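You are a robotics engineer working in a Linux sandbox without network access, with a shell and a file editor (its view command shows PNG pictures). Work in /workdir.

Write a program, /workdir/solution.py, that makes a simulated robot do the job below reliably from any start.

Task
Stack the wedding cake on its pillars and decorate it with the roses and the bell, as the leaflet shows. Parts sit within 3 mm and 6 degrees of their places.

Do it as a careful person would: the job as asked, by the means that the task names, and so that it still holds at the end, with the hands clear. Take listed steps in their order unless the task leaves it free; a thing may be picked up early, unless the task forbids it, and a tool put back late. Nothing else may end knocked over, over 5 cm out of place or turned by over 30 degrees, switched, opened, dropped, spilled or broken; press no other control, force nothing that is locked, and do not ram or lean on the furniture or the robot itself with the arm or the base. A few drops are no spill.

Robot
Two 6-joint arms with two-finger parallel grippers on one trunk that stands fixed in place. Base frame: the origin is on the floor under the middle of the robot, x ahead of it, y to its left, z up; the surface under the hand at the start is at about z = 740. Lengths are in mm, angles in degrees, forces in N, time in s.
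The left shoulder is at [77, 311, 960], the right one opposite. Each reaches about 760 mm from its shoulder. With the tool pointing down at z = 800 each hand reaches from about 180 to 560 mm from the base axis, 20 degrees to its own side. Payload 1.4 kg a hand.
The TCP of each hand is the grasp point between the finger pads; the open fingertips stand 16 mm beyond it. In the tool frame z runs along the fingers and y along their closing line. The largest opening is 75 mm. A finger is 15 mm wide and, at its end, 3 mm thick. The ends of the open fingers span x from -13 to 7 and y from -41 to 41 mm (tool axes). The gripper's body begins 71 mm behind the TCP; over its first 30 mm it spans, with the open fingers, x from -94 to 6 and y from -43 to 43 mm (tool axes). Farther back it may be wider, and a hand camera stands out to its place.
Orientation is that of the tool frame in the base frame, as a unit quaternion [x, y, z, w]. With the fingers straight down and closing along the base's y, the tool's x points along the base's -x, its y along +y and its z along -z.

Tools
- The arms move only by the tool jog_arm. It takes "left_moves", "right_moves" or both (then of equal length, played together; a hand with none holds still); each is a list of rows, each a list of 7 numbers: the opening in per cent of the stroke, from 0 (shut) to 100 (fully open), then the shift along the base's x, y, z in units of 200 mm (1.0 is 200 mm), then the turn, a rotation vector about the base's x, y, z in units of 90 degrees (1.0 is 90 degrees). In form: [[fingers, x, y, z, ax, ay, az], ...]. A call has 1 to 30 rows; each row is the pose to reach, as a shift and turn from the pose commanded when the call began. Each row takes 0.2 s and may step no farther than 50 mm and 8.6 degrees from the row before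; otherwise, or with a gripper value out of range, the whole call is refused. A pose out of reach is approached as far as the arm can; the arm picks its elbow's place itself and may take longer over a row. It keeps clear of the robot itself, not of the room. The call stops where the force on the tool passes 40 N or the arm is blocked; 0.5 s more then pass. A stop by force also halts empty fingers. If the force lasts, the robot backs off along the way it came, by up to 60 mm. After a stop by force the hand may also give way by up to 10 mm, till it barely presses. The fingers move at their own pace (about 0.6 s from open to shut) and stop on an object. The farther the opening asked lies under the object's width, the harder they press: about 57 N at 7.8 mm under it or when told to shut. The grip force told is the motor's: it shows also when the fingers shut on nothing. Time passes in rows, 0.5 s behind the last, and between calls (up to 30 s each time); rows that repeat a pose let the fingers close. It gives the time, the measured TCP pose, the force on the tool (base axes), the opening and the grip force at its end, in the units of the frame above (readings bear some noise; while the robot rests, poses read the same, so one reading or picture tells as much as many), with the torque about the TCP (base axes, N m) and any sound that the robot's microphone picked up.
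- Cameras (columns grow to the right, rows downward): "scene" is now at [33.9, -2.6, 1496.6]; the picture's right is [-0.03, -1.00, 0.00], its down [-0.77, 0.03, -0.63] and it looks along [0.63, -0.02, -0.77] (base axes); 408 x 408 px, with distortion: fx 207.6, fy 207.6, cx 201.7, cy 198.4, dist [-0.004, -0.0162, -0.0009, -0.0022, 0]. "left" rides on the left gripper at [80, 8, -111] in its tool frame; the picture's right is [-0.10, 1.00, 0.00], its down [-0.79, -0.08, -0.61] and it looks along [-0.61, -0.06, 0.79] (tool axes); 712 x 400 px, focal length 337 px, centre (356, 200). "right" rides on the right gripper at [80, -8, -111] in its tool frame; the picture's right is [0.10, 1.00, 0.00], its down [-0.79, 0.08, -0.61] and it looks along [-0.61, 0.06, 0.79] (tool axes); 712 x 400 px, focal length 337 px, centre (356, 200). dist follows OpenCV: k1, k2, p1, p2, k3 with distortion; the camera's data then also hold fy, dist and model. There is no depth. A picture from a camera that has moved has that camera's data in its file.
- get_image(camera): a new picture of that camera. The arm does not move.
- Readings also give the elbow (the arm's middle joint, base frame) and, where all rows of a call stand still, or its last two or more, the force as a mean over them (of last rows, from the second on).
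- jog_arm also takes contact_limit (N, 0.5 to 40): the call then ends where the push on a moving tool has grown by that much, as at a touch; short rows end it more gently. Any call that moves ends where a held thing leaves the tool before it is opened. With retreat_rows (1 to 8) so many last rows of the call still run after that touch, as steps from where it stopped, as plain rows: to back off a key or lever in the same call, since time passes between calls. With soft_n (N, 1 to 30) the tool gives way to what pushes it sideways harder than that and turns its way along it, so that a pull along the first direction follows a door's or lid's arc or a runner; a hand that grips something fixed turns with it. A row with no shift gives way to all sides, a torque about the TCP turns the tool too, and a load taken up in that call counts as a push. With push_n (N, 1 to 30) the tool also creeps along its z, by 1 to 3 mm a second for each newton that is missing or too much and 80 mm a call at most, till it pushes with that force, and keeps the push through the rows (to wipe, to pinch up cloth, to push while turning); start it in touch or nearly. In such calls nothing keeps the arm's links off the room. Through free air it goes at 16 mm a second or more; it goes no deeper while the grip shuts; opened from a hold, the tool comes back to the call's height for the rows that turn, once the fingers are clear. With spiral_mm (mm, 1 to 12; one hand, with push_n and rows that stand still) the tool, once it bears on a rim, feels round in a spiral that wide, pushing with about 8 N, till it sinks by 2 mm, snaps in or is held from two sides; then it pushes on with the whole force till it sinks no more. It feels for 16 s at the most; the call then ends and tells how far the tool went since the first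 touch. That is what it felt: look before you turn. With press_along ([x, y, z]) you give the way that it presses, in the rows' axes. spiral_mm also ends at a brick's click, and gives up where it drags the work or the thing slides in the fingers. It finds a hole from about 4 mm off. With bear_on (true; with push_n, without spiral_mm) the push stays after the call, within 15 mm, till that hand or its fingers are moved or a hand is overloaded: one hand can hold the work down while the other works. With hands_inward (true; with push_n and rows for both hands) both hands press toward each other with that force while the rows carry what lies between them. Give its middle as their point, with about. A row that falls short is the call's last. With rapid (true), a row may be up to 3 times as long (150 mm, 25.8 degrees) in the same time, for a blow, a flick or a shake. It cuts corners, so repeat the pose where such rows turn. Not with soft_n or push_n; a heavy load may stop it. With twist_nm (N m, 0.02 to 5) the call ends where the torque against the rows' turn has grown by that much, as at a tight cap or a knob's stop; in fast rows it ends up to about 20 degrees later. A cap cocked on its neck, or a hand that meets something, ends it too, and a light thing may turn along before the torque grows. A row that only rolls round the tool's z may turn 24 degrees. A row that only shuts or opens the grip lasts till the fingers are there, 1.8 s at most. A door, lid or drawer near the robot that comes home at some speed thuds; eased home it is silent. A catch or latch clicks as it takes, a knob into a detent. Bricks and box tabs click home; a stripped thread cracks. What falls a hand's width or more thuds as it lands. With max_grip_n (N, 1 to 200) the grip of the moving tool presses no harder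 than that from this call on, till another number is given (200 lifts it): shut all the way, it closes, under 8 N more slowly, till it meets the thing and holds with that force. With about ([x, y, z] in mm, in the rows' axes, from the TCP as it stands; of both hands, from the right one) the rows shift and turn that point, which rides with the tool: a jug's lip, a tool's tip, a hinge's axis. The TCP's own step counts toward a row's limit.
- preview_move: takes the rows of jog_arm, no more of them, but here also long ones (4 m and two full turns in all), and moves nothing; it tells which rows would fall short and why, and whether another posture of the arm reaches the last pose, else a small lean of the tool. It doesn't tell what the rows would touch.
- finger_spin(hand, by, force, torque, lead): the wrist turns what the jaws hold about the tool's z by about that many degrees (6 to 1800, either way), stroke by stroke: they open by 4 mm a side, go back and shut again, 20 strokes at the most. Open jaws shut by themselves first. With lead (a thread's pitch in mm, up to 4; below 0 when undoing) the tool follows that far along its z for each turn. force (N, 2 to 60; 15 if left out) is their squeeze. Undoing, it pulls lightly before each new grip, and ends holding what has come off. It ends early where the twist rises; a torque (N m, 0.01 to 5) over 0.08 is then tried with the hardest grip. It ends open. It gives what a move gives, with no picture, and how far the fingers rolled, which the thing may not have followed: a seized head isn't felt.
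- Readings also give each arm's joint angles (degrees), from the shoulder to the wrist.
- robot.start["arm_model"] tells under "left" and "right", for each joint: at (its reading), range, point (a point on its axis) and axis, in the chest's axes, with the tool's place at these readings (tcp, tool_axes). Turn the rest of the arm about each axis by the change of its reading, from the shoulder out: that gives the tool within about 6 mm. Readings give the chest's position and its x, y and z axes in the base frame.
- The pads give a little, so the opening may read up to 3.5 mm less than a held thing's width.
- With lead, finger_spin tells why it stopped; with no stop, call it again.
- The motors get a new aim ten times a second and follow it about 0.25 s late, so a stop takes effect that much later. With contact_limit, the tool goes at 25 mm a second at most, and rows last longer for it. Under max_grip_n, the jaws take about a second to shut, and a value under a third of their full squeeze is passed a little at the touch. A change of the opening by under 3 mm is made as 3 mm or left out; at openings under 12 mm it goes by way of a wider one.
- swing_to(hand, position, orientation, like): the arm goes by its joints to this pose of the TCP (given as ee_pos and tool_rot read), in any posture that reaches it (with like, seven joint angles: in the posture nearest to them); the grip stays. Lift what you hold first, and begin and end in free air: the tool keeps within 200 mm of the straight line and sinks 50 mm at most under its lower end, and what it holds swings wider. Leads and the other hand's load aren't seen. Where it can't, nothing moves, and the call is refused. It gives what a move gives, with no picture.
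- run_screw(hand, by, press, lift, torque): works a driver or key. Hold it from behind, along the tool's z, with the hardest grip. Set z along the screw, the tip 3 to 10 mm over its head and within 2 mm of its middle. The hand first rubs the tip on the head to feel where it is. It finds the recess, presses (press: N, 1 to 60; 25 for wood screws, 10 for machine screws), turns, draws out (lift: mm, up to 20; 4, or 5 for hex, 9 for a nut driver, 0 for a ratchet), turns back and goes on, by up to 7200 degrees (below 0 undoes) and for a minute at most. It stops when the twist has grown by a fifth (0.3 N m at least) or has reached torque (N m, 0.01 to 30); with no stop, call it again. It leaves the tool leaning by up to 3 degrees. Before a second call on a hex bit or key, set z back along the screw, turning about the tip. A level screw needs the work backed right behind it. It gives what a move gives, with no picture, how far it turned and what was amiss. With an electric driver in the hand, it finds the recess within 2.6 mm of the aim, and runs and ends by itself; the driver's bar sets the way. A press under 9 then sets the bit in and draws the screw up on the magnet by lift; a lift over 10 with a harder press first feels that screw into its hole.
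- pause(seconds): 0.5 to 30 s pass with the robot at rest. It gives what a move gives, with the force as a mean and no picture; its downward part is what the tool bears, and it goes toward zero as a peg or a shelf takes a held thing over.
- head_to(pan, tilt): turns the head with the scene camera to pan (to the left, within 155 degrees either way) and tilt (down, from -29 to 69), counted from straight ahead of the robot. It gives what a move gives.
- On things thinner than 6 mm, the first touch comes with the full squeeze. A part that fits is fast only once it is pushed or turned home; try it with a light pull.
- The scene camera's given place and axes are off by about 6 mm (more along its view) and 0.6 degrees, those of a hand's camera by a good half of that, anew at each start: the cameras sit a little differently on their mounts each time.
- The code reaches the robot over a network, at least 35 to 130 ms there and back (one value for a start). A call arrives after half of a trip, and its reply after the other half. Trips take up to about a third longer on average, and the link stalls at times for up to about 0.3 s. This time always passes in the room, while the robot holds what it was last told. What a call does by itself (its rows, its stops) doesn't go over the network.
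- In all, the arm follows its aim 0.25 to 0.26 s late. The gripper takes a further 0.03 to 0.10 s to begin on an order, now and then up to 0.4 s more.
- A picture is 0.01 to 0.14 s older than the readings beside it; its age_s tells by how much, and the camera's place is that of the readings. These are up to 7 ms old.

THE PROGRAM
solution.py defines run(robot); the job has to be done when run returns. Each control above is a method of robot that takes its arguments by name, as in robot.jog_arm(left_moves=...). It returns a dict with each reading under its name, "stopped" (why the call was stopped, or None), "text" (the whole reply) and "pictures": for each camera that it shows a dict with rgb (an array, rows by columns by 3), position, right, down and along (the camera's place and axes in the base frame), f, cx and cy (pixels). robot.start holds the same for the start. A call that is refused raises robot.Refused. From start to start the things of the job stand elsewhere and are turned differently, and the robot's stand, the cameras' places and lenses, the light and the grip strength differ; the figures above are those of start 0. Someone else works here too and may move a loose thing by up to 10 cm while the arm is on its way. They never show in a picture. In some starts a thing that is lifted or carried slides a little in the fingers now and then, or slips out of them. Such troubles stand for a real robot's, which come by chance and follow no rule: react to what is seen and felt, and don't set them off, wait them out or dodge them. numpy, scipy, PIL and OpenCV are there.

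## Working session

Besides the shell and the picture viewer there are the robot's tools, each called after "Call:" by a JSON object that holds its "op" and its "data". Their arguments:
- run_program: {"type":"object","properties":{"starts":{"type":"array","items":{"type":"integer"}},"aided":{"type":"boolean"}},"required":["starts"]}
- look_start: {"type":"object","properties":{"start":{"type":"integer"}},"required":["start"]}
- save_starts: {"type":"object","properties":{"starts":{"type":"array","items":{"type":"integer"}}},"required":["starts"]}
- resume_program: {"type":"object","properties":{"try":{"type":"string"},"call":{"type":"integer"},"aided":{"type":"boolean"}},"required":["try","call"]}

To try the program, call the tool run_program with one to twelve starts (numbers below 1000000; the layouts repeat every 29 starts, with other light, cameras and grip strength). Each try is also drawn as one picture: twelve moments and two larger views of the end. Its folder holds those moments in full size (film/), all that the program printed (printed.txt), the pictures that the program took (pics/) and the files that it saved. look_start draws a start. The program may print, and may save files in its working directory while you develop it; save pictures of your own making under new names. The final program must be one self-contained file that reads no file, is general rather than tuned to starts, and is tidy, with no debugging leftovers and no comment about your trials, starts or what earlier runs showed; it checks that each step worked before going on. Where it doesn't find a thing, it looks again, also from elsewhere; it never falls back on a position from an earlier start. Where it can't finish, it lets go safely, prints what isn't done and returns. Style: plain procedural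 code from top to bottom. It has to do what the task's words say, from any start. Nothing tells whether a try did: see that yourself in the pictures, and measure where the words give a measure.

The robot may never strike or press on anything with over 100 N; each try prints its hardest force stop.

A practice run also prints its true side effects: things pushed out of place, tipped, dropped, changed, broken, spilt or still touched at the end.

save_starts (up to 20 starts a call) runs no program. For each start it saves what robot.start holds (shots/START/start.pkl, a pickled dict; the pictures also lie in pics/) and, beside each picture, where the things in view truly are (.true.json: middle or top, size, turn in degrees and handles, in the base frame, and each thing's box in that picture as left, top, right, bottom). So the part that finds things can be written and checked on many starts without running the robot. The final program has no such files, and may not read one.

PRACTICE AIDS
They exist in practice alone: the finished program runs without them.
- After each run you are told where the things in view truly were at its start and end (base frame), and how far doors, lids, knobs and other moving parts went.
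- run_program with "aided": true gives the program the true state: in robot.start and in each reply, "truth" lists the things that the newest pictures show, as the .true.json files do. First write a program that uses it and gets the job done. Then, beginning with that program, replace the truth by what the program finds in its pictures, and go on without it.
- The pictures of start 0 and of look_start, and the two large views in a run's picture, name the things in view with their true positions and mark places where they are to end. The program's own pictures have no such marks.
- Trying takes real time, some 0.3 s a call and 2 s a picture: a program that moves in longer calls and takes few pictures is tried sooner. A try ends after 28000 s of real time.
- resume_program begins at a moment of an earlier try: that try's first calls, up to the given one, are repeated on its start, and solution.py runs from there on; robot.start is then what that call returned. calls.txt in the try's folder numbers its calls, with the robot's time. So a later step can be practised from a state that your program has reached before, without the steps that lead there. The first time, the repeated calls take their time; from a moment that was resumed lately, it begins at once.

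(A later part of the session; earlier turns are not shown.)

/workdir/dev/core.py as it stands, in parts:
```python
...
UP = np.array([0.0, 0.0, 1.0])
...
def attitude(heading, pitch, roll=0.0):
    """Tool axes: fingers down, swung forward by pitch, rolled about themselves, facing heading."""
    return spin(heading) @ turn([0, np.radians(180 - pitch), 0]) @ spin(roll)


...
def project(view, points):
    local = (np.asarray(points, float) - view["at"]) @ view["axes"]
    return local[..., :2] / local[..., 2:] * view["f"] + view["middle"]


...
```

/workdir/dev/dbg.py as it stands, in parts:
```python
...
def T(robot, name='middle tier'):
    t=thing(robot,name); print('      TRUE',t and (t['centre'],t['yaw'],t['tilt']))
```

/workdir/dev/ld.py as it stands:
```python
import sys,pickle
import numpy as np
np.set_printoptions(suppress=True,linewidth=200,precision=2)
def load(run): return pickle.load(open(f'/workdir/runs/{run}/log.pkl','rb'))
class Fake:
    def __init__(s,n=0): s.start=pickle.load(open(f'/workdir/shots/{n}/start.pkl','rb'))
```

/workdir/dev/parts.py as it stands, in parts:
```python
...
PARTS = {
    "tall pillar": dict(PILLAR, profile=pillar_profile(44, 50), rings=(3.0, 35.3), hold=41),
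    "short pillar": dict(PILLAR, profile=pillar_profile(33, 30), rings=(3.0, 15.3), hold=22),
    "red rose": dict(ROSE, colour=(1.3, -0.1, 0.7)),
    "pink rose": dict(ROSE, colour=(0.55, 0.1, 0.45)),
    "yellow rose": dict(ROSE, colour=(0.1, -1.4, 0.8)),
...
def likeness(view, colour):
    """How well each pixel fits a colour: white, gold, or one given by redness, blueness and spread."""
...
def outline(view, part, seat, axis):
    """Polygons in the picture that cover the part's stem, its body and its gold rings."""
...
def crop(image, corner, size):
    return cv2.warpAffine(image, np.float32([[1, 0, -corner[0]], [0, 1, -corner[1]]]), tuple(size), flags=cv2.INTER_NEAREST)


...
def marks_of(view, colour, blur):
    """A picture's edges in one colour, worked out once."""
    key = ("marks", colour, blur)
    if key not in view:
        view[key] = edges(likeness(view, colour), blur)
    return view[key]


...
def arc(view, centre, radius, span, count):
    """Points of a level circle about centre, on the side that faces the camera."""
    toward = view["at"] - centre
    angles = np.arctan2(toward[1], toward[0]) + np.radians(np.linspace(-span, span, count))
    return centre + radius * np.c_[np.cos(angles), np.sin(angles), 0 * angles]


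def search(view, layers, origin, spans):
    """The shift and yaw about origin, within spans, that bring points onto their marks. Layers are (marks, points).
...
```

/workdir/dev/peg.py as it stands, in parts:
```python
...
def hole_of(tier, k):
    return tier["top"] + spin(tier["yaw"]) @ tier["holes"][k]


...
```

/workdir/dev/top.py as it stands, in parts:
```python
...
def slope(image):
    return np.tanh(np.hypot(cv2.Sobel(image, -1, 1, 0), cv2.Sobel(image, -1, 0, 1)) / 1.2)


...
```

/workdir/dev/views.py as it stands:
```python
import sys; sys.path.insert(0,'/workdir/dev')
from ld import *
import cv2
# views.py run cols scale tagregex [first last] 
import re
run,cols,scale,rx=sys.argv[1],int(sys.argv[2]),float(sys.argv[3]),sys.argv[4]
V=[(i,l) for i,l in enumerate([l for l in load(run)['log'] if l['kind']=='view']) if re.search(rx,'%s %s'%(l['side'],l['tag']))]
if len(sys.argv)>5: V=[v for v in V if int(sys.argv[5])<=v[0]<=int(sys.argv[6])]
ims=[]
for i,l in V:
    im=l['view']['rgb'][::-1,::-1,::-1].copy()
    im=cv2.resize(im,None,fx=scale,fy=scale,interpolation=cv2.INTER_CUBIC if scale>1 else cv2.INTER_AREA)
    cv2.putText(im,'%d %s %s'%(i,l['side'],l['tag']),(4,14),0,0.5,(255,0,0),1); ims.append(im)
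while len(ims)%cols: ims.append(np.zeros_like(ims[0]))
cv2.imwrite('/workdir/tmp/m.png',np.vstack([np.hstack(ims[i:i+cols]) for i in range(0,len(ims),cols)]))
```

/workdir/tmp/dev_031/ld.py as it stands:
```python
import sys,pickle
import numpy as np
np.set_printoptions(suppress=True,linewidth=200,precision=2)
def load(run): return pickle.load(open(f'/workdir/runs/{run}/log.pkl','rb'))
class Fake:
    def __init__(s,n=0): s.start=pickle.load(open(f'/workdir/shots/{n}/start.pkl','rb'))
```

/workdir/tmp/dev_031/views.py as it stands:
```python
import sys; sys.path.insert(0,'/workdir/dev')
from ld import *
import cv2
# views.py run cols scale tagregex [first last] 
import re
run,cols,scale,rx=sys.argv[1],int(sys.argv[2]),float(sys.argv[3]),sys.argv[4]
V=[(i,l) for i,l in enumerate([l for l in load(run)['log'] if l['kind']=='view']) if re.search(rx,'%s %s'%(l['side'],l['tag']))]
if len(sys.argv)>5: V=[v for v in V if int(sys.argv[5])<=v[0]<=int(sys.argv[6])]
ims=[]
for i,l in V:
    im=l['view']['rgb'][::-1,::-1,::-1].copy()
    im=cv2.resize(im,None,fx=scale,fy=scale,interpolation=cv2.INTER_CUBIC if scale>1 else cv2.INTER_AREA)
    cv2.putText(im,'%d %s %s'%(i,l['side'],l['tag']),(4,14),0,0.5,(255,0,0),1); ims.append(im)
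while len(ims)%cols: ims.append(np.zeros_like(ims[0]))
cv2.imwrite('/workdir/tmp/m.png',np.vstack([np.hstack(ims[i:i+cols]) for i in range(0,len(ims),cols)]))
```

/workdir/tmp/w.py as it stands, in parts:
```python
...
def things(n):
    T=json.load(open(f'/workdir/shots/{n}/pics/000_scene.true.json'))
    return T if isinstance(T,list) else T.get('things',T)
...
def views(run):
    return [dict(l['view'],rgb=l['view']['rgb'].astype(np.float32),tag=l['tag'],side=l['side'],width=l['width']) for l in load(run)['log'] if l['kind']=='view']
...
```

View /workdir/tmp/m.png

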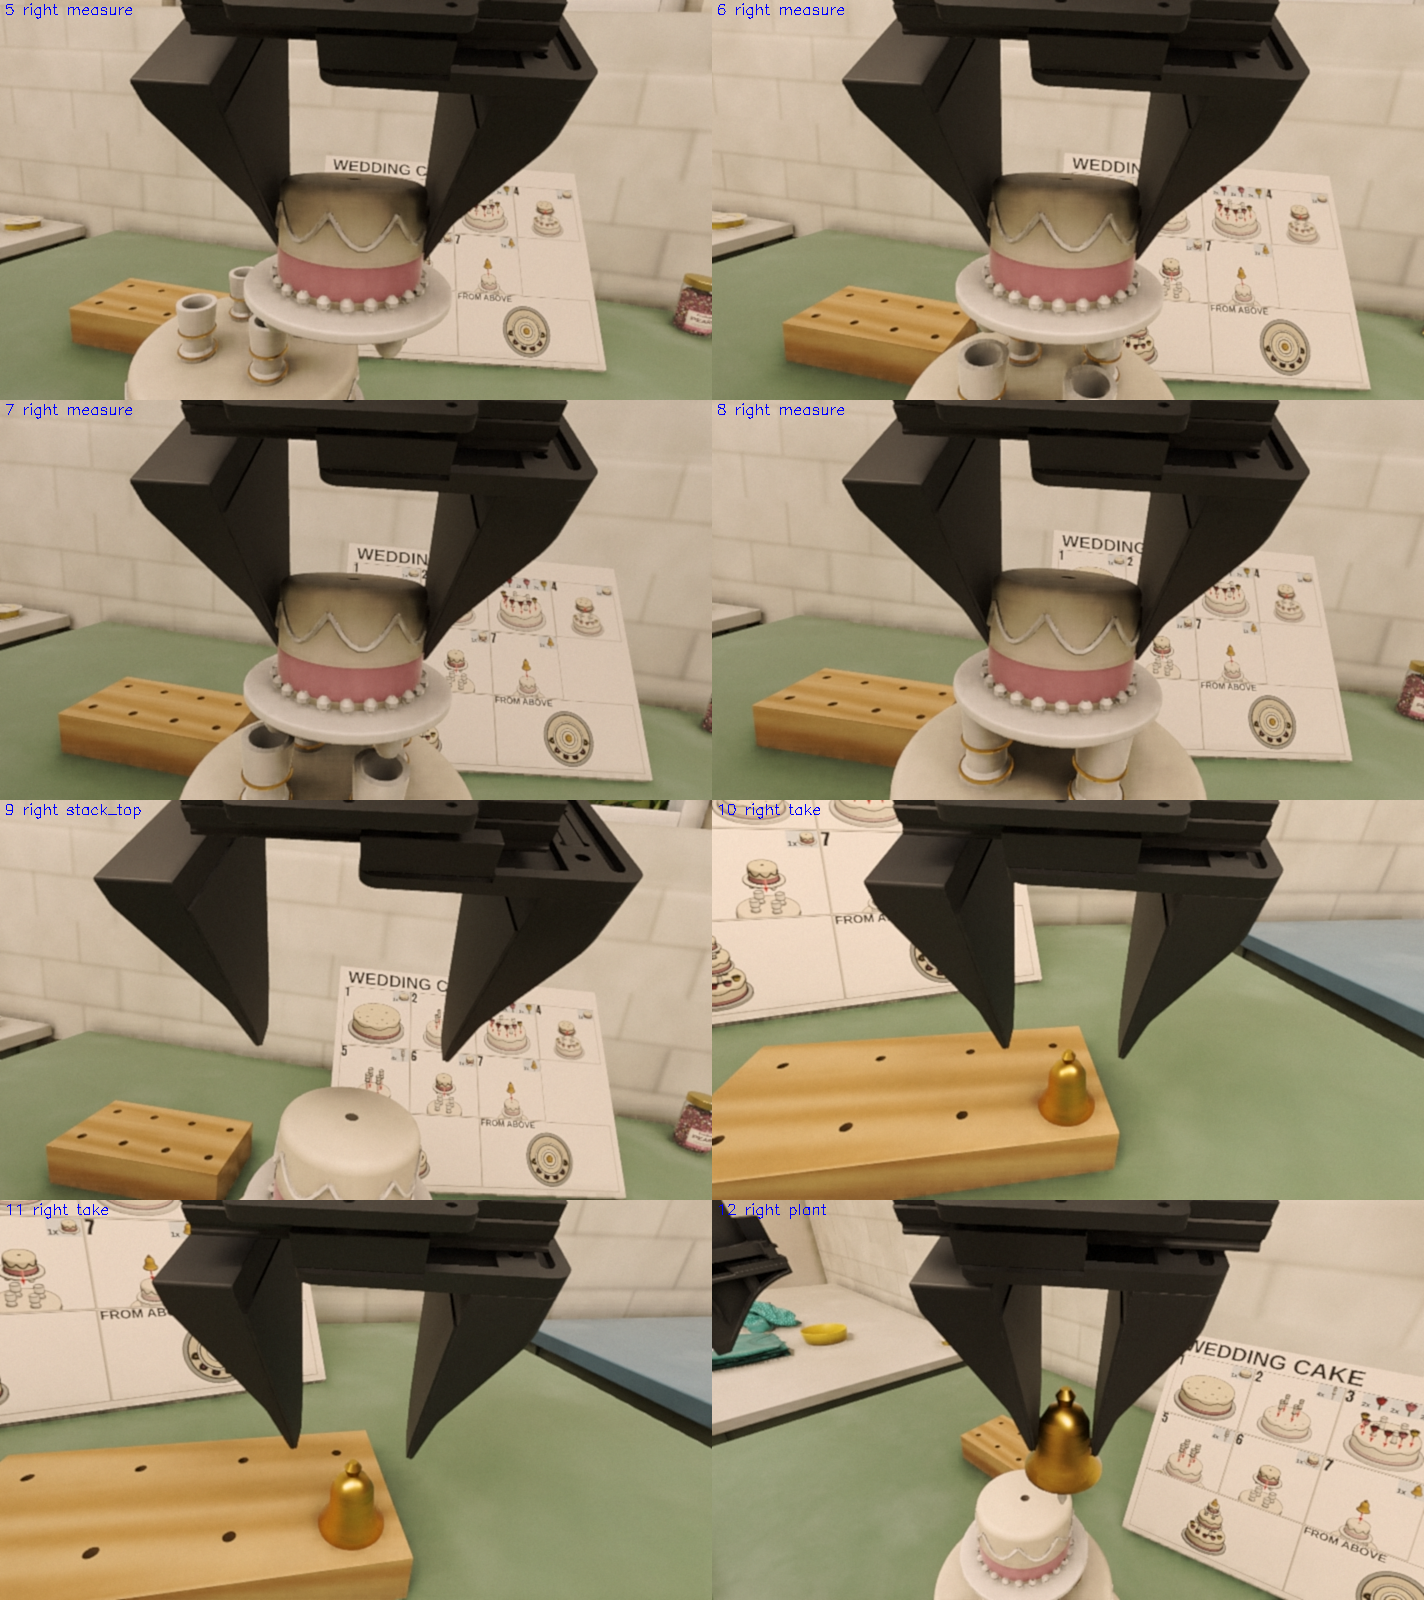

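```bash
cd /workdir; cat > tmp/t5.py <<'E'
exec(open('/workdir/tmp/w.py').read())
V=views('043_start2'); part=PARTS['bell']; ims=[]
def draw(v,seat,axis,box):
    im=cv2.resize(v['rgb'].astype(np.uint8)[...,::-1],None,fx=5,fy=5,interpolation=cv2.INTER_CUBIC)
    sh=outline(v,part,seat,axis); m=np.zeros(im.shape[:2],np.uint8)
    for p in sh['body']+sh['stem']: cv2.fillPoly(m,[((p+.5)*5).astype(np.int32)],255)
    cv2.drawContours(im,cv2.findContours(m,0,1)[0],-1,(255,0,0),1)
    c=((project(v,seat+10*axis)+.5)*5).astype(int)
    ims.append(crop(im,c-[250,400],(500,800))[::-1,::-1])
    ims.append(crop(cv2.resize(np.dstack([likeness(v,part['colour'])*255]*3).astype(np.uint8),None,fx=5,fy=5),c-[250,400],(500,800))[::-1,::-1])
v=V[11]; draw(v,np.array([472.2,-403.29,767.46]),UP,0)
v=V[12]; p,r=v['tool']; draw(v,p+r@[5.61,0,27.9],r@attitude(0,24).T@UP,0)
cv2.imwrite('tmp/m.png',np.hstack(ims))
print([t for t in things(2) if 'bell' in t['name'] or 'top' in t['name']])
E
python3 tmp/t5.py
```

```text
[{'name': 'top tier', 'centre': [300.0, -270.0, 768.0], 'size': [84.0, 84.0, 56.0], 'yaw': -53.0, 'tilt': 0, 'foot_top_z': [740.0, 796.0], 'box': [261, 237, 284, 260]}, {'name': 'bell topper', 'centre': [466.0, -411.0, 778.0], 'size': [34.0, 34.0, 61.0], 'yaw': -91.0, 'tilt': 0, 'foot_top_z': [748.0, 809.0], 'box': [295, 200, 303, 210]}]
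```

View /workdir/tmp/m.png

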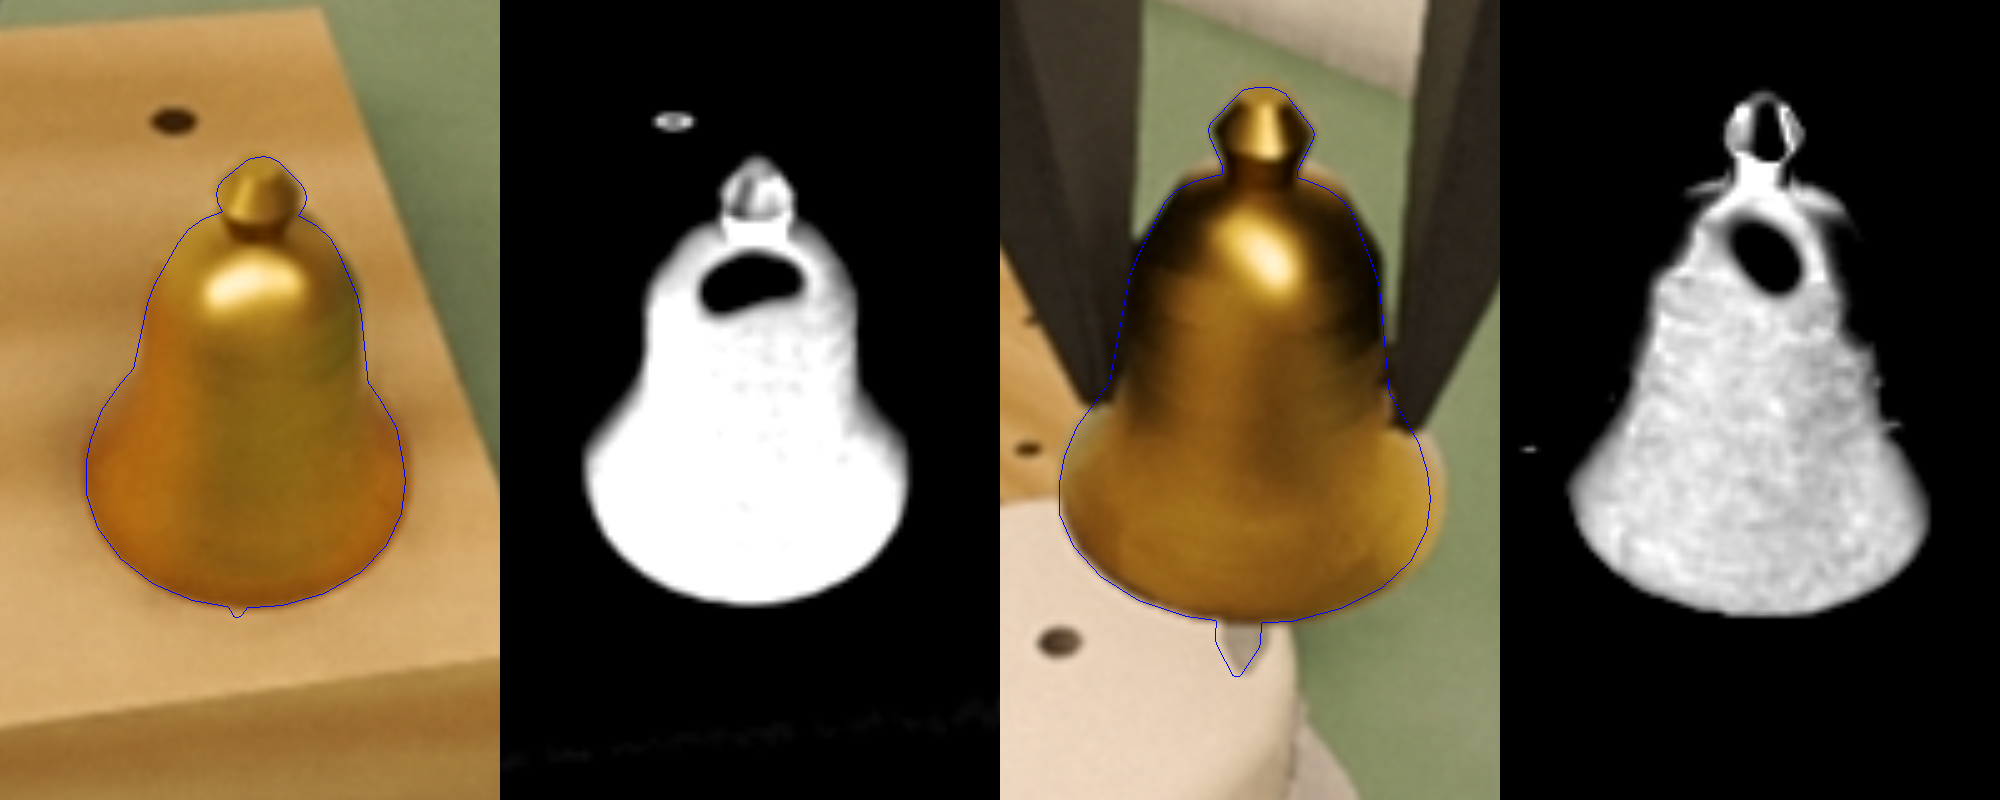

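```bash
cd /workdir; cat > tmp/t6.py <<'E'
exec(open('/workdir/tmp/w.py').read())
def find_pillars2(view, tier, reach, swing, use=(0,1)):
    part = PARTS[tier["filled"][0]]
    rings = np.vstack([arc(view, hole_of(tier, k) + height * UP, 9.9, 80, 9) for k in range(4) for height in part["rings"]])
    mouths = np.vstack([arc(view, hole_of(tier, k) + part["profile"][-1][0] * UP, RM, 165, 12) for k in range(4)])
    dark = slope(2*np.log(cv2.GaussianBlur(view["rgb"].mean(2), (0, 0), 0.7) + 8))
    layers=[(np.minimum(marks_of(view, "gold", 2), 0.2)*5, rings),(dark*0.5, mouths)]
    score, change = search(view, [layers[u] for u in use], tier["top"], [reach, reach, 4, swing])
    tier["top"], tier["yaw"] = tier["top"] + change[:3], tier["yaw"] + change[3]
    return score,rings,mouths
RM=6.5
V=views('043_start2'); W=load('043_start2')['marks']['top']['state']['W']; ims=[]
for i in (5,6,7,8):
    v=V[i]
    for use in ((0,),(1,),(0,1)):
      for d in ([0,0,0],[-3,2,1]):
        t=dict(W['tiers']['middle']); t['top']=t['top']+d; s,rings,mouths=find_pillars2(v,t,6,4,use); print(i,use,round(s,3),t['top'],round(t['yaw'],1))
    s,rings,mouths=find_pillars2(v,t,.3,.3)
    im=cv2.resize(v['rgb'].astype(np.uint8)[...,::-1],None,fx=4,fy=4,interpolation=cv2.INTER_CUBIC)
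    for q in project(v,np.vstack([rings,mouths])): cv2.circle(im,tuple(((q+.5)*4).astype(int)),2,(255,0,0),-1)
    x0=500 if i==5 else 900
    ims.append(im[::-1,::-1][1000:1600,x0:x0+900])
cv2.imwrite('tmp/m.png',np.vstack([np.hstack(ims[:2]),np.hstack(ims[2:])]))
E
python3 tmp/t6.py
```

```text
5 (0,) 0.31 [384.47 -47.43 919.66] -3.1
5 (0,) 0.304 [384.35 -47.49 919.8 ] -3.0
5 (1,) 0.333 [385.86 -39.08 915.34] -6.7
5 (1,) 0.341 [388.77 -36.65 914.42] -8.5
5 (0, 1) 0.292 [385.34 -46.85 918.89] -3.1
5 (0, 1) 0.289 [385.7  -46.53 918.58] -3.0
6 (0,) 0.163 [387.48 -46.87 918.64] -4.0
6 (0,) 0.164 [386.64 -47.78 919.19] -2.4
6 (1,) 0.294 [381.93 -49.3  923.08] -4.4
6 (1,) 0.294 [381.73 -49.41 923.26] -4.5
6 (0, 1) 0.204 [386.27 -47.91 919.49] -2.5
6 (0, 1) 0.202 [382.44 -47.91 922.32] -2.3
7 (0,) 0.169 [389.23 -46.05 916.76] -4.4
7 (0,) 0.161 [389.59 -45.89 916.4 ] -4.5
7 (1,) 0.33 [382.55 -47.81 922.19] -1.8
7 (1,) 0.319 [389.31 -44.5  917.91] 0.6
7 (0, 1) 0.23 [389.19 -45.99 916.93] -4.0
7 (0, 1) 0.226 [389.11 -45.99 916.93] -4.0
8 (0,) 0.303 [387.89 -46.31 919.35] -2.4
8 (0,) 0.308 [387.86 -46.34 919.41] -2.6
8 (1,) 0.193 [394.1  -39.27 921.5 ] -8.0
8 (1,) 0.194 [387.59 -39.03 923.16] -3.4
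8 (0, 1) 0.215 [388.64 -46.15 918.69] -2.4
8 (0, 1) 0.216 [388.09 -46.34 919.16] -2.6
```

View /workdir/tmp/m.png

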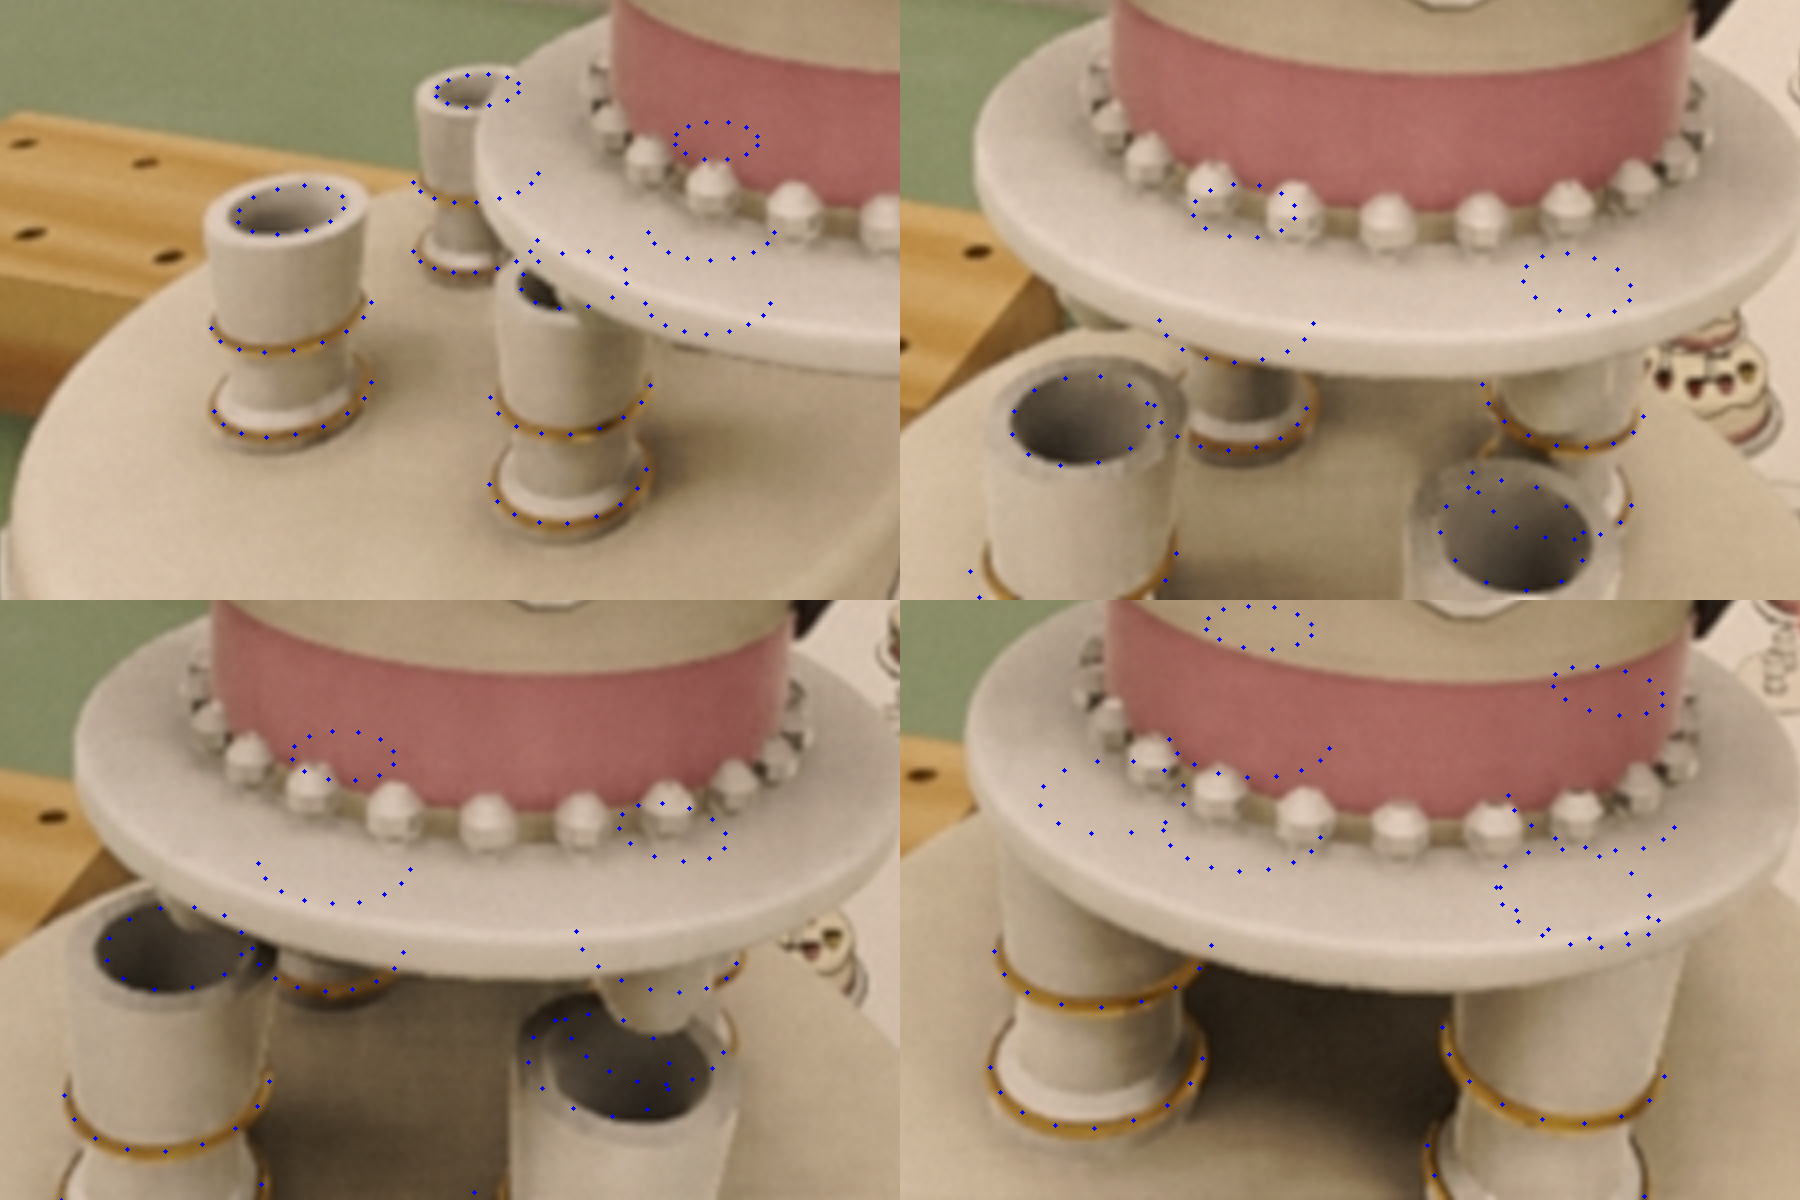

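```bash
cd /workdir; cat runs/038_start2/printed.txt | cut -c1-220; echo; cat runs/041_start2/printed.txt | cut -c1-200 | head -40; python3 dev/views.py 038_start2 2 0.8 '.' 3 8
```

```text
TEXT 322 
find middle [np.int64(0), np.int64(1), np.int64(2), np.int64(3)] [403.67 236.07 803.29] 26.25472852921456
find middle [np.int64(0), np.int64(1), np.int64(2), np.int64(3)] [402.88 236.07 802.41] 26.30187424511355
find middle [np.int64(0), np.int64(1), np.int64(2), np.int64(3)] [407.77 230.34 806.62] 26.409319479718995
find middle [np.int64(0), np.int64(1), np.int64(2), np.int64(3)] [408.47 229.53 807.33] 26.30994906733681
cradle (np.float64(5.0), array([-86.,  54.]), np.float64(-30.72737701316607), np.float64(10.0))
hover [([], array([408.47, 229.53, 807.33])), ([np.int64(0), np.int64(1), np.int64(2), np.int64(3)], array([407.09, 230.3 , 807.46]))]
bear [ 0.   0.9 -1.3] [-1.6  0.5  0.6] gap 9.1 lag [2, 6] [[-0.1, 0.6, 0.3], [-0.1, 0.1, 0.0]]
bear [ 0.2 -0.1  1.4] [-0.1 -0.1 -0. ] gap 9.4 lag [3, 6] [[0.5, 1.5, -0.2], [0.3, -1.5, -0.4]]
bear [-0.5  0.5  0.8] [-0.4  0.3 -0.1] gap 1.4 lag [4, 4] [[0.1, 1.6, 0.0], [0.4, -1.1, -0.3]]
bear [-2.1 -0.   1. ] [-0.9  0.9  0.3] gap -0.7 lag [26, 46] [[-0.2, 1.2, -0.2], [0.9, -1.3, -0.5]]
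bear [1.9 0.9 3.2] [-0.7  0.2  0.1] gap -1.1 lag [27, 63] [[0.3, 1.2, -0.1], [0.3, -2.0, -0.9]]
bear [3.4 1.4 3. ] [-0.7 -0.  -0.3] gap -1.3 lag [28, 63] [[0.6, 1.1, -0.2], [0.2, -2.3, -1.0]]
bear [ 1.9 -0.2  1.9] [ 0.  -0.2 -0.7] gap -0.3 lag [29, 55] [[1.1, 1.6, 0.2], [0.7, -2.8, -0.6]]
bear [ 0.1 -3.4  0.4] [ 1.4 -0.4 -0.1] gap -0.1 lag [34, 47] [[0.1, 1.7, 1.0], [1.5, -1.7, -0.5]]
rings [(np.float32(0.109846205), array([383.2 , -44.  , 813.78]), np.float64(-5.40302794582926)), (np.float32(0.062431097), array([383.22, -43.6 , 814.34]), np.float64(-4.622227945829261))]
bear [-0.9 -0.3 -0.4] [-0.6  0.9  0.7] gap -0.4 lag [29, 46] [[-0.1, 0.8, 1.2], [0.3, -0.7, -0.1]]
bear [-0.   0.2 -0.3] [ 0.1  0.3 -0. ] gap -0.7 lag [32, 46] [[0.3, 0.9, 0.4], [0.9, -1.8, -1.1]]
bear [ 0.3  0.2 -1. ] [-0.2 -0.  -0.1] gap -0.5 lag [32, 46] [[0.8, 1.1, 0.4], [0.6, -1.6, -1.1]]
      TRUE ([387.0, -53.0, 902.0], -95.0, 1)
bear [0.7 0.7 0.6] [-0.4  0.5  0. ] gap -0.1 lag [32, 46] [[0.7, 1.5, 0.5], [0.7, -1.8, -1.2]]
bear [1.  0.3 2.4] [-1.1  0.9  0.1] gap -0.1 lag [32, 45] [[0.9, 1.4, 0.5], [0.5, -2.2, -1.2]]
bear [-0.2  0.8  0.5] [-0.6  1.   0.3] gap -0.5 lag [29, 34] [[0.2, 1.4, 0.8], [0.6, -2.1, -1.0]]
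bear [-1.5  0.9 -1.8] [ 0.  -0.2 -0.2] gap 0.9 lag [2, 4] [[0.6, 1.8, 0.3], [0.4, -1.2, -0.0]]
bear [-2.5  1.7 -2.1] [0.3 0.1 0.2] gap 11.2 lag [1, 3] [[0.1, 1.7, 0.4], [0.6, -1.4, 0.1]]
bear [-2.9  1.2 -1. ] [ 0.7 -0.5 -0.4] gap 12.4 lag [2, 2] [[0.3, 1.6, -0.2], [0.7, -1.0, 0.2]]
      TRUE ([386.0, -53.0, 888.0], -95.0, 0)
MARK middle 359
plan short pillar 1 room 3.6 hold 22 pitch 27 [-53, -47]
  stand 0.68 [570.46 139.23 784.45]
  stand 0.55 [570.73 139.8  784.45]
  took 17.3 [ 8.84 -0.   18.55]
  held 0.50 [ 8.69 -0.28 18.63] [-26.43  -0.75 -50.83] (0.91, array([ 1.44, -1.69])) holes 3 True [406.58 -66.27 920.26]
  held 0.50 [ 8.23 -0.62 19.37] [-25.79  -0.05 -51.17] (0.72, array([1.56, 1.06])) holes 2 True [405.   -67.4  920.22]
  start [-0.38 -0.4   1.56] touch [ -0.68   0.9  -14.39]
  rest [-0.37 -0.43 -0.38]
  check 0.51 [ 0.43 -0.44  0.  ]
plan short pillar 0 room 3.5 hold 22 pitch 24 [-60, -43]
  stand 0.80 [567.05 192.66 784.45]
  stand 0.67 [567.25 192.36 784.45]
  took 17.3 [ 5.92  0.   18.24]
  held 0.46 [ 5.83 -0.28 18.85] [-22.8   -0.54 -52.57] (0.49, array([-2.44, -7.19])) holes 3 True [406.43 -21.15 918.12]
  held 0.48 [ 5.5  -0.09 19.34] [-22.26  -0.91 -52.79] (0.28, array([2.31, 8.31])) holes 2 False [408.44 -22.57 919.79]
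  start [-2.49  0.29  0.5 ] touch [  0.99   0.12 -14.34]
  rest [ 1.19 -0.34  2.52]
  check 0.43 [-0.18 -1.18  0.  ]
plan short pillar 2 room 3.5 hold 22 pitch 24 [-60, -50]
  stand 0.85 [559.55 298.64 784.45]
  stand 0.75 [559.8  298.36 784.45]
  took 17.3 [ 6.8   0.   18.31]
  held 0.48 [ 6.18 -0.11 18.45] [-22.45  -1.15 -52.71] (0.7, array([-1.56, -2.44])) holes 2 True [361.6  -62.03 919.82]
  held 0.46 [ 6.16 -0.34 18.59] [-22.39  -0.67 -52.74] (0.45, array([1.69, 6.31])) holes 1 False [363.73 -64.77 919.9 ]
  start [0.76 0.11 1.91] touch [ -0.46   1.03 -12.87]
  rest [ 0.59 -0.5  -0.51]
  check 0.44 [ 0.77 -0.89  0.  ]
plan short pillar 3 room 3.6 hold 22 pitch 18 [-66, -47]
  stand 0.81 [564.02 245.01 784.45]
  stand 0.75 [564.   245.26 784.45]
  took 17.9 [ 4.19  0.   20.88]
  held 0.43 [ 3.96 -0.12 21.15] [-16.92  -0.46 -54.74] (0.38, array([-1.56, -8.31])) holes 1 True [356.09  -9.62 919.85]
  held 0.43 [ 4.43  0.14 20.7 ] [-18.11  -1.55 -54.34] (0.88, array([ 1.19, -1.31])) holes 0 False [356.09  -9.62 919.85]
Traceback (most recent call last):
  File "solution.py", line 1169, in run
    try: experiment(Counted(robot))
         ~~~~~~~~~~^^^^^^^^^^^^^^^^
  File "solution.py", line 1177, in experiment
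    for k in far_first(L,M,range(4)): decorate(L,W,'short pillar',M,k)
                                      ~~~~~~~~^^^^^^^^^^^^^^^^^^^^^^^^
  File "solution.py", line 919, in decorate
    raise Failed("the %s did not go in" % name)
<run_path>.Failed: the short pillar did not go in

plan short pillar 1 room 3.6 hold 22 pitch 27 [-53, -47]
TEXT 360 
  stand 0.65 [570.71 139.49 784.45]
  stand 0.59 [570.71 139.6  784.45]
  took 17.0 [ 8.14 -0.   18.23]
  held 0.51 [ 9.02 -0.65 18.33] [-27.42  -0.57 -50.31] (0.94, array([ 1.56, -2.31])) holes 3 True [406.56 -66.37 920.23]
  held 0.51 [ 8.75 -0.8  19.05] [-27.55  -0.88 -50.23] (0.86, array([ 0.31, -1.56])) holes 2 True [405.8  -66.04 920.15]
  start [-0.09 -0.06  0.65] touch [ -0.98   0.57 -14.56]
  rest [ 0.08 -0.11  0.01]
  check 0.50 [ 0.01 -0.12  0.  ]
plan short pillar 0 room 3.5 hold 22 pitch 24 [-60, -43]
  stand 0.80 [566.97 192.73 784.45]
  stand 0.71 [567.14 192.79 784.45]
  took 17.6 [ 6.46  0.   19.51]
  held 0.48 [ 6.62  0.13 20.05] [-23.13  -1.56 -52.4 ] (0.92, array([ 1.69, -1.06])) holes 3 True [409.37 -23.33 920.41]
  held 0.49 [ 6.11 -0.16 20.82] [-22.33  -1.38 -52.75] (0.64, array([ 1.44, -0.81])) holes 3 True [408.67 -23.28 920.21]
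  start [-0.89  0.49 -2.31] touch [  0.06   0.62 -16.24]
  rest [-0.08 -0.22  0.03]
  check 0.41 [ 0.11 -0.8   0.  ]
plan short pillar 2 room 3.5 hold 22 pitch 24 [-60, -50]
  stand 0.81 [559.05 298.91 784.45]
  stand 0.75 [559.38 299.31 784.45]
  took 17.6 [ 4.46  0.   19.96]
  held 0.44 [ 4.23 -0.61 20.56] [-23.54  -0.07 -52.24] (0.94, array([ 0.56, -2.44])) holes 2 True [363.97 -64.61 921.46]
  held 0.41 [ 3.79 -0.84 21.18] [-22.89   0.08 -52.53] (0.79, array([ 0.56, -1.56])) holes 1 True [362.98 -64.13 921.43]
  start [-0.27 -1.32  1.91] touch [  0.35   0.62 -11.42]
  rest [ 0.67 -0.19  0.77]
  check 0.43 [ 0.47 -0.89  0.  ]
plan short pillar 3 room 3.6 hold 22 pitch 18 [-66, -46]
  stand 0.86 [563.7  245.31 784.45]
  stand 0.75 [564.24 244.61 784.45]
  took 17.6 [ 3.99  0.   19.1 ]
  held 0.42 [ 4.46 -0.01 19.7 ] [-18.11  -1.21 -54.35] (0.97, array([ 0.81, -1.56])) holes 1 True [366.64 -21.69 921.45]
  held 0.43 [ 4.16 -0.28 20.16] [-17.57  -0.86 -54.53] (0.46, array([0.19, 1.06])) holes 1 True [365.59 -21.06 921.42]
  start [-1.2  -0.41  0.51] touch [ -0.26   0.34 -14.31]
  rest [-0.05  0.52 -1.71]
  check 0.37 [ 0.89 -0.02  0.  ]
MARK shorts 453
find top [] [ 298.25 -268.72  796.  ] 0
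Traceback (most recent call last):
```

View /workdir/tmp/m.png

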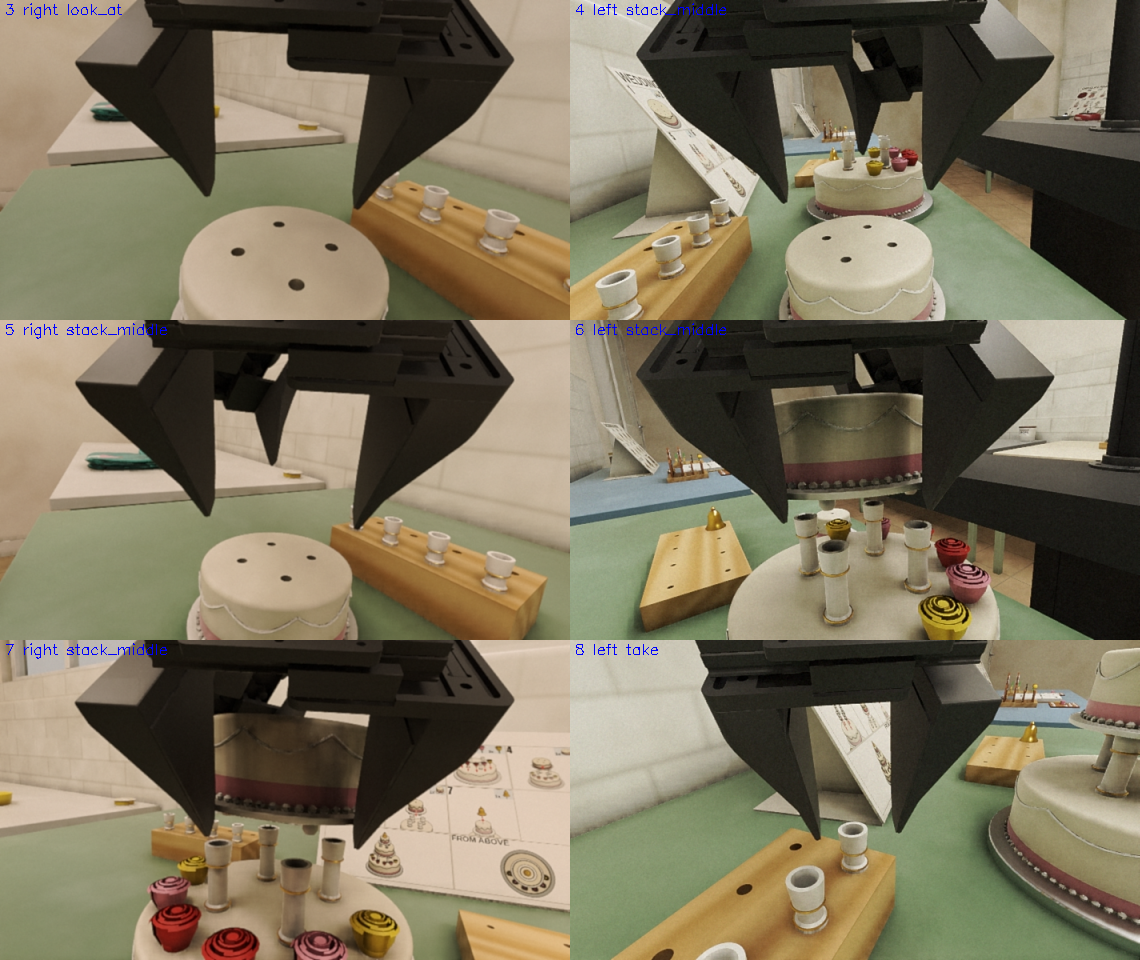

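```bash
cd /workdir; for n in 0 1 2 3; do grep -h "stock" runs/031_start$n/printed.txt | cut -c1-330; done; cat > tmp/t7.py <<'E'
exec(open('/workdir/tmp/w.py').read())
ims=[]
for n in range(4):
    ims+= [v['rgb'].astype(np.uint8)[::-1,::-1,::-1] for v in views(f'031_start{n}') if v['tag']=='take_stock'][:3]
while len(ims)%2: ims.append(0*ims[0])
cv2.imwrite('tmp/m.png',np.vstack([np.hstack(ims[i:i+2]) for i in range(0,len(ims),2)]))
for n in range(20):
    T=things(n); print(n,[(t['name'][:4],t['centre'][:2],t['yaw'],t['size'][:2]) for t in T if 'rack' in t['name']], np.mean([t['centre'][0] for t in T if t['name']=='tall pillar'])-np.mean([t['centre'][0] for t in T if t['name']=='short pillar']), len(T))
print(sorted({t['name'] for n in range(20) for t in things(n)}))
E
python3 tmp/t7.py
```

```text
stock [('short', 0.76), ('short', 0.75), ('short', 0.73), ('tall ', 0.62), ('short', 0.62), ('tall ', 0.61), ('tall ', 0.59), ('tall ', 0.52)] 1.0214907293929503 [('short pillar', array([552.08, 201.77, 785.32]))]
stock [('red r', 0.88), ('red r', 0.85), ('yello', 0.79), ('yello', 0.78), ('pink ', 0.76), ('pink ', 0.75), ('bell', 0.65)] 1.0092465783623357 [('red rose', array([ 561.04, -364.65,  767.97]))]
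stock [('short', 0.92), ('short', 0.92), ('short', 0.86), ('short', 0.84), ('tall ', 0.68), ('tall ', 0.65), ('tall ', 0.45), ('short', 0.36)] 1.0106017344043272 [('short pillar', array([555.07, 207.26, 787.69]))]
stock [('short', 0.94), ('short', 0.93), ('short', 0.88), ('short', 0.85), ('short', 0.37)] 1.008116283795059 [('short pillar', array([555.08, 207.44, 788.24]))]
stock [('short', 0.92), ('short', 0.91), ('short', 0.85), ('short', 0.83), ('tall ', 0.4)] 1.010113063801601 [('short pillar', array([555.34, 207.68, 787.79]))]
stock [('pink ', 0.83), ('red r', 0.83), ('red r', 0.81), ('pink ', 0.78), ('yello', 0.75), ('bell', 0.72), ('yello', 0.72)] 1.0045407029703572 [('pink rose', array([ 517.45, -220.69,  769.01]))]
stock [('short', 0.91), ('short', 0.9), ('short', 0.9), ('short', 0.79), ('tall ', 0.78), ('tall ', 0.78), ('tall ', 0.74), ('tall ', 0.73)] 1.0259148125396387 [('short pillar', array([567.68, 244.1 , 784.45]))]
stock [('yello', 0.82), ('red r', 0.79), ('pink ', 0.78), ('pink ', 0.78), ('yello', 0.77), ('red r', 0.76), ('bell', 0.7)] 1.0117254871552233 [('yellow rose', array([ 530.96, -281.43,  767.46]))]
stock [('short', 0.73), ('short', 0.72), ('short', 0.7), ('short', 0.6), ('tall ', 0.52), ('tall ', 0.49), ('tall ', 0.49), ('tall ', 0.48)] 0.9990681268329643 [('short pillar', array([493.91, 240.36, 790.2 ]))]
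0 [] 53.5 16
1 [] 53.5 16
2 [] 54.0 16
3 [('rose', [522.0, -327.0], -110.0, [230.0, 110.0])] 53.25 16
4 [] 43.0 16
5 [] 52.75 16
6 [('rose', [509.0, -351.0], -96.0, [230.0, 110.0])] 48.5 16
7 [] 53.75 16
8 [] 53.0 16
9 [] 52.0 16
10 [] 46.25 16
11 [] 54.0 16
12 [] 51.5 16
13 [('rose', [508.0, -320.0], -91.0, [230.0, 110.0])] 53.5 16
14 [('rose', [558.0, -340.0], -93.0, [230.0, 110.0])] 53.0 16
15 [] 53.0 16
16 [] 52.5 16
17 [] 53.0 16
18 [] 51.0 16
19 [] 53.75 16
['bell topper', 'bottom tier', 'middle tier', 'rose pick', 'rose rack', 'short pillar', 'tall pillar', 'top tier']
```

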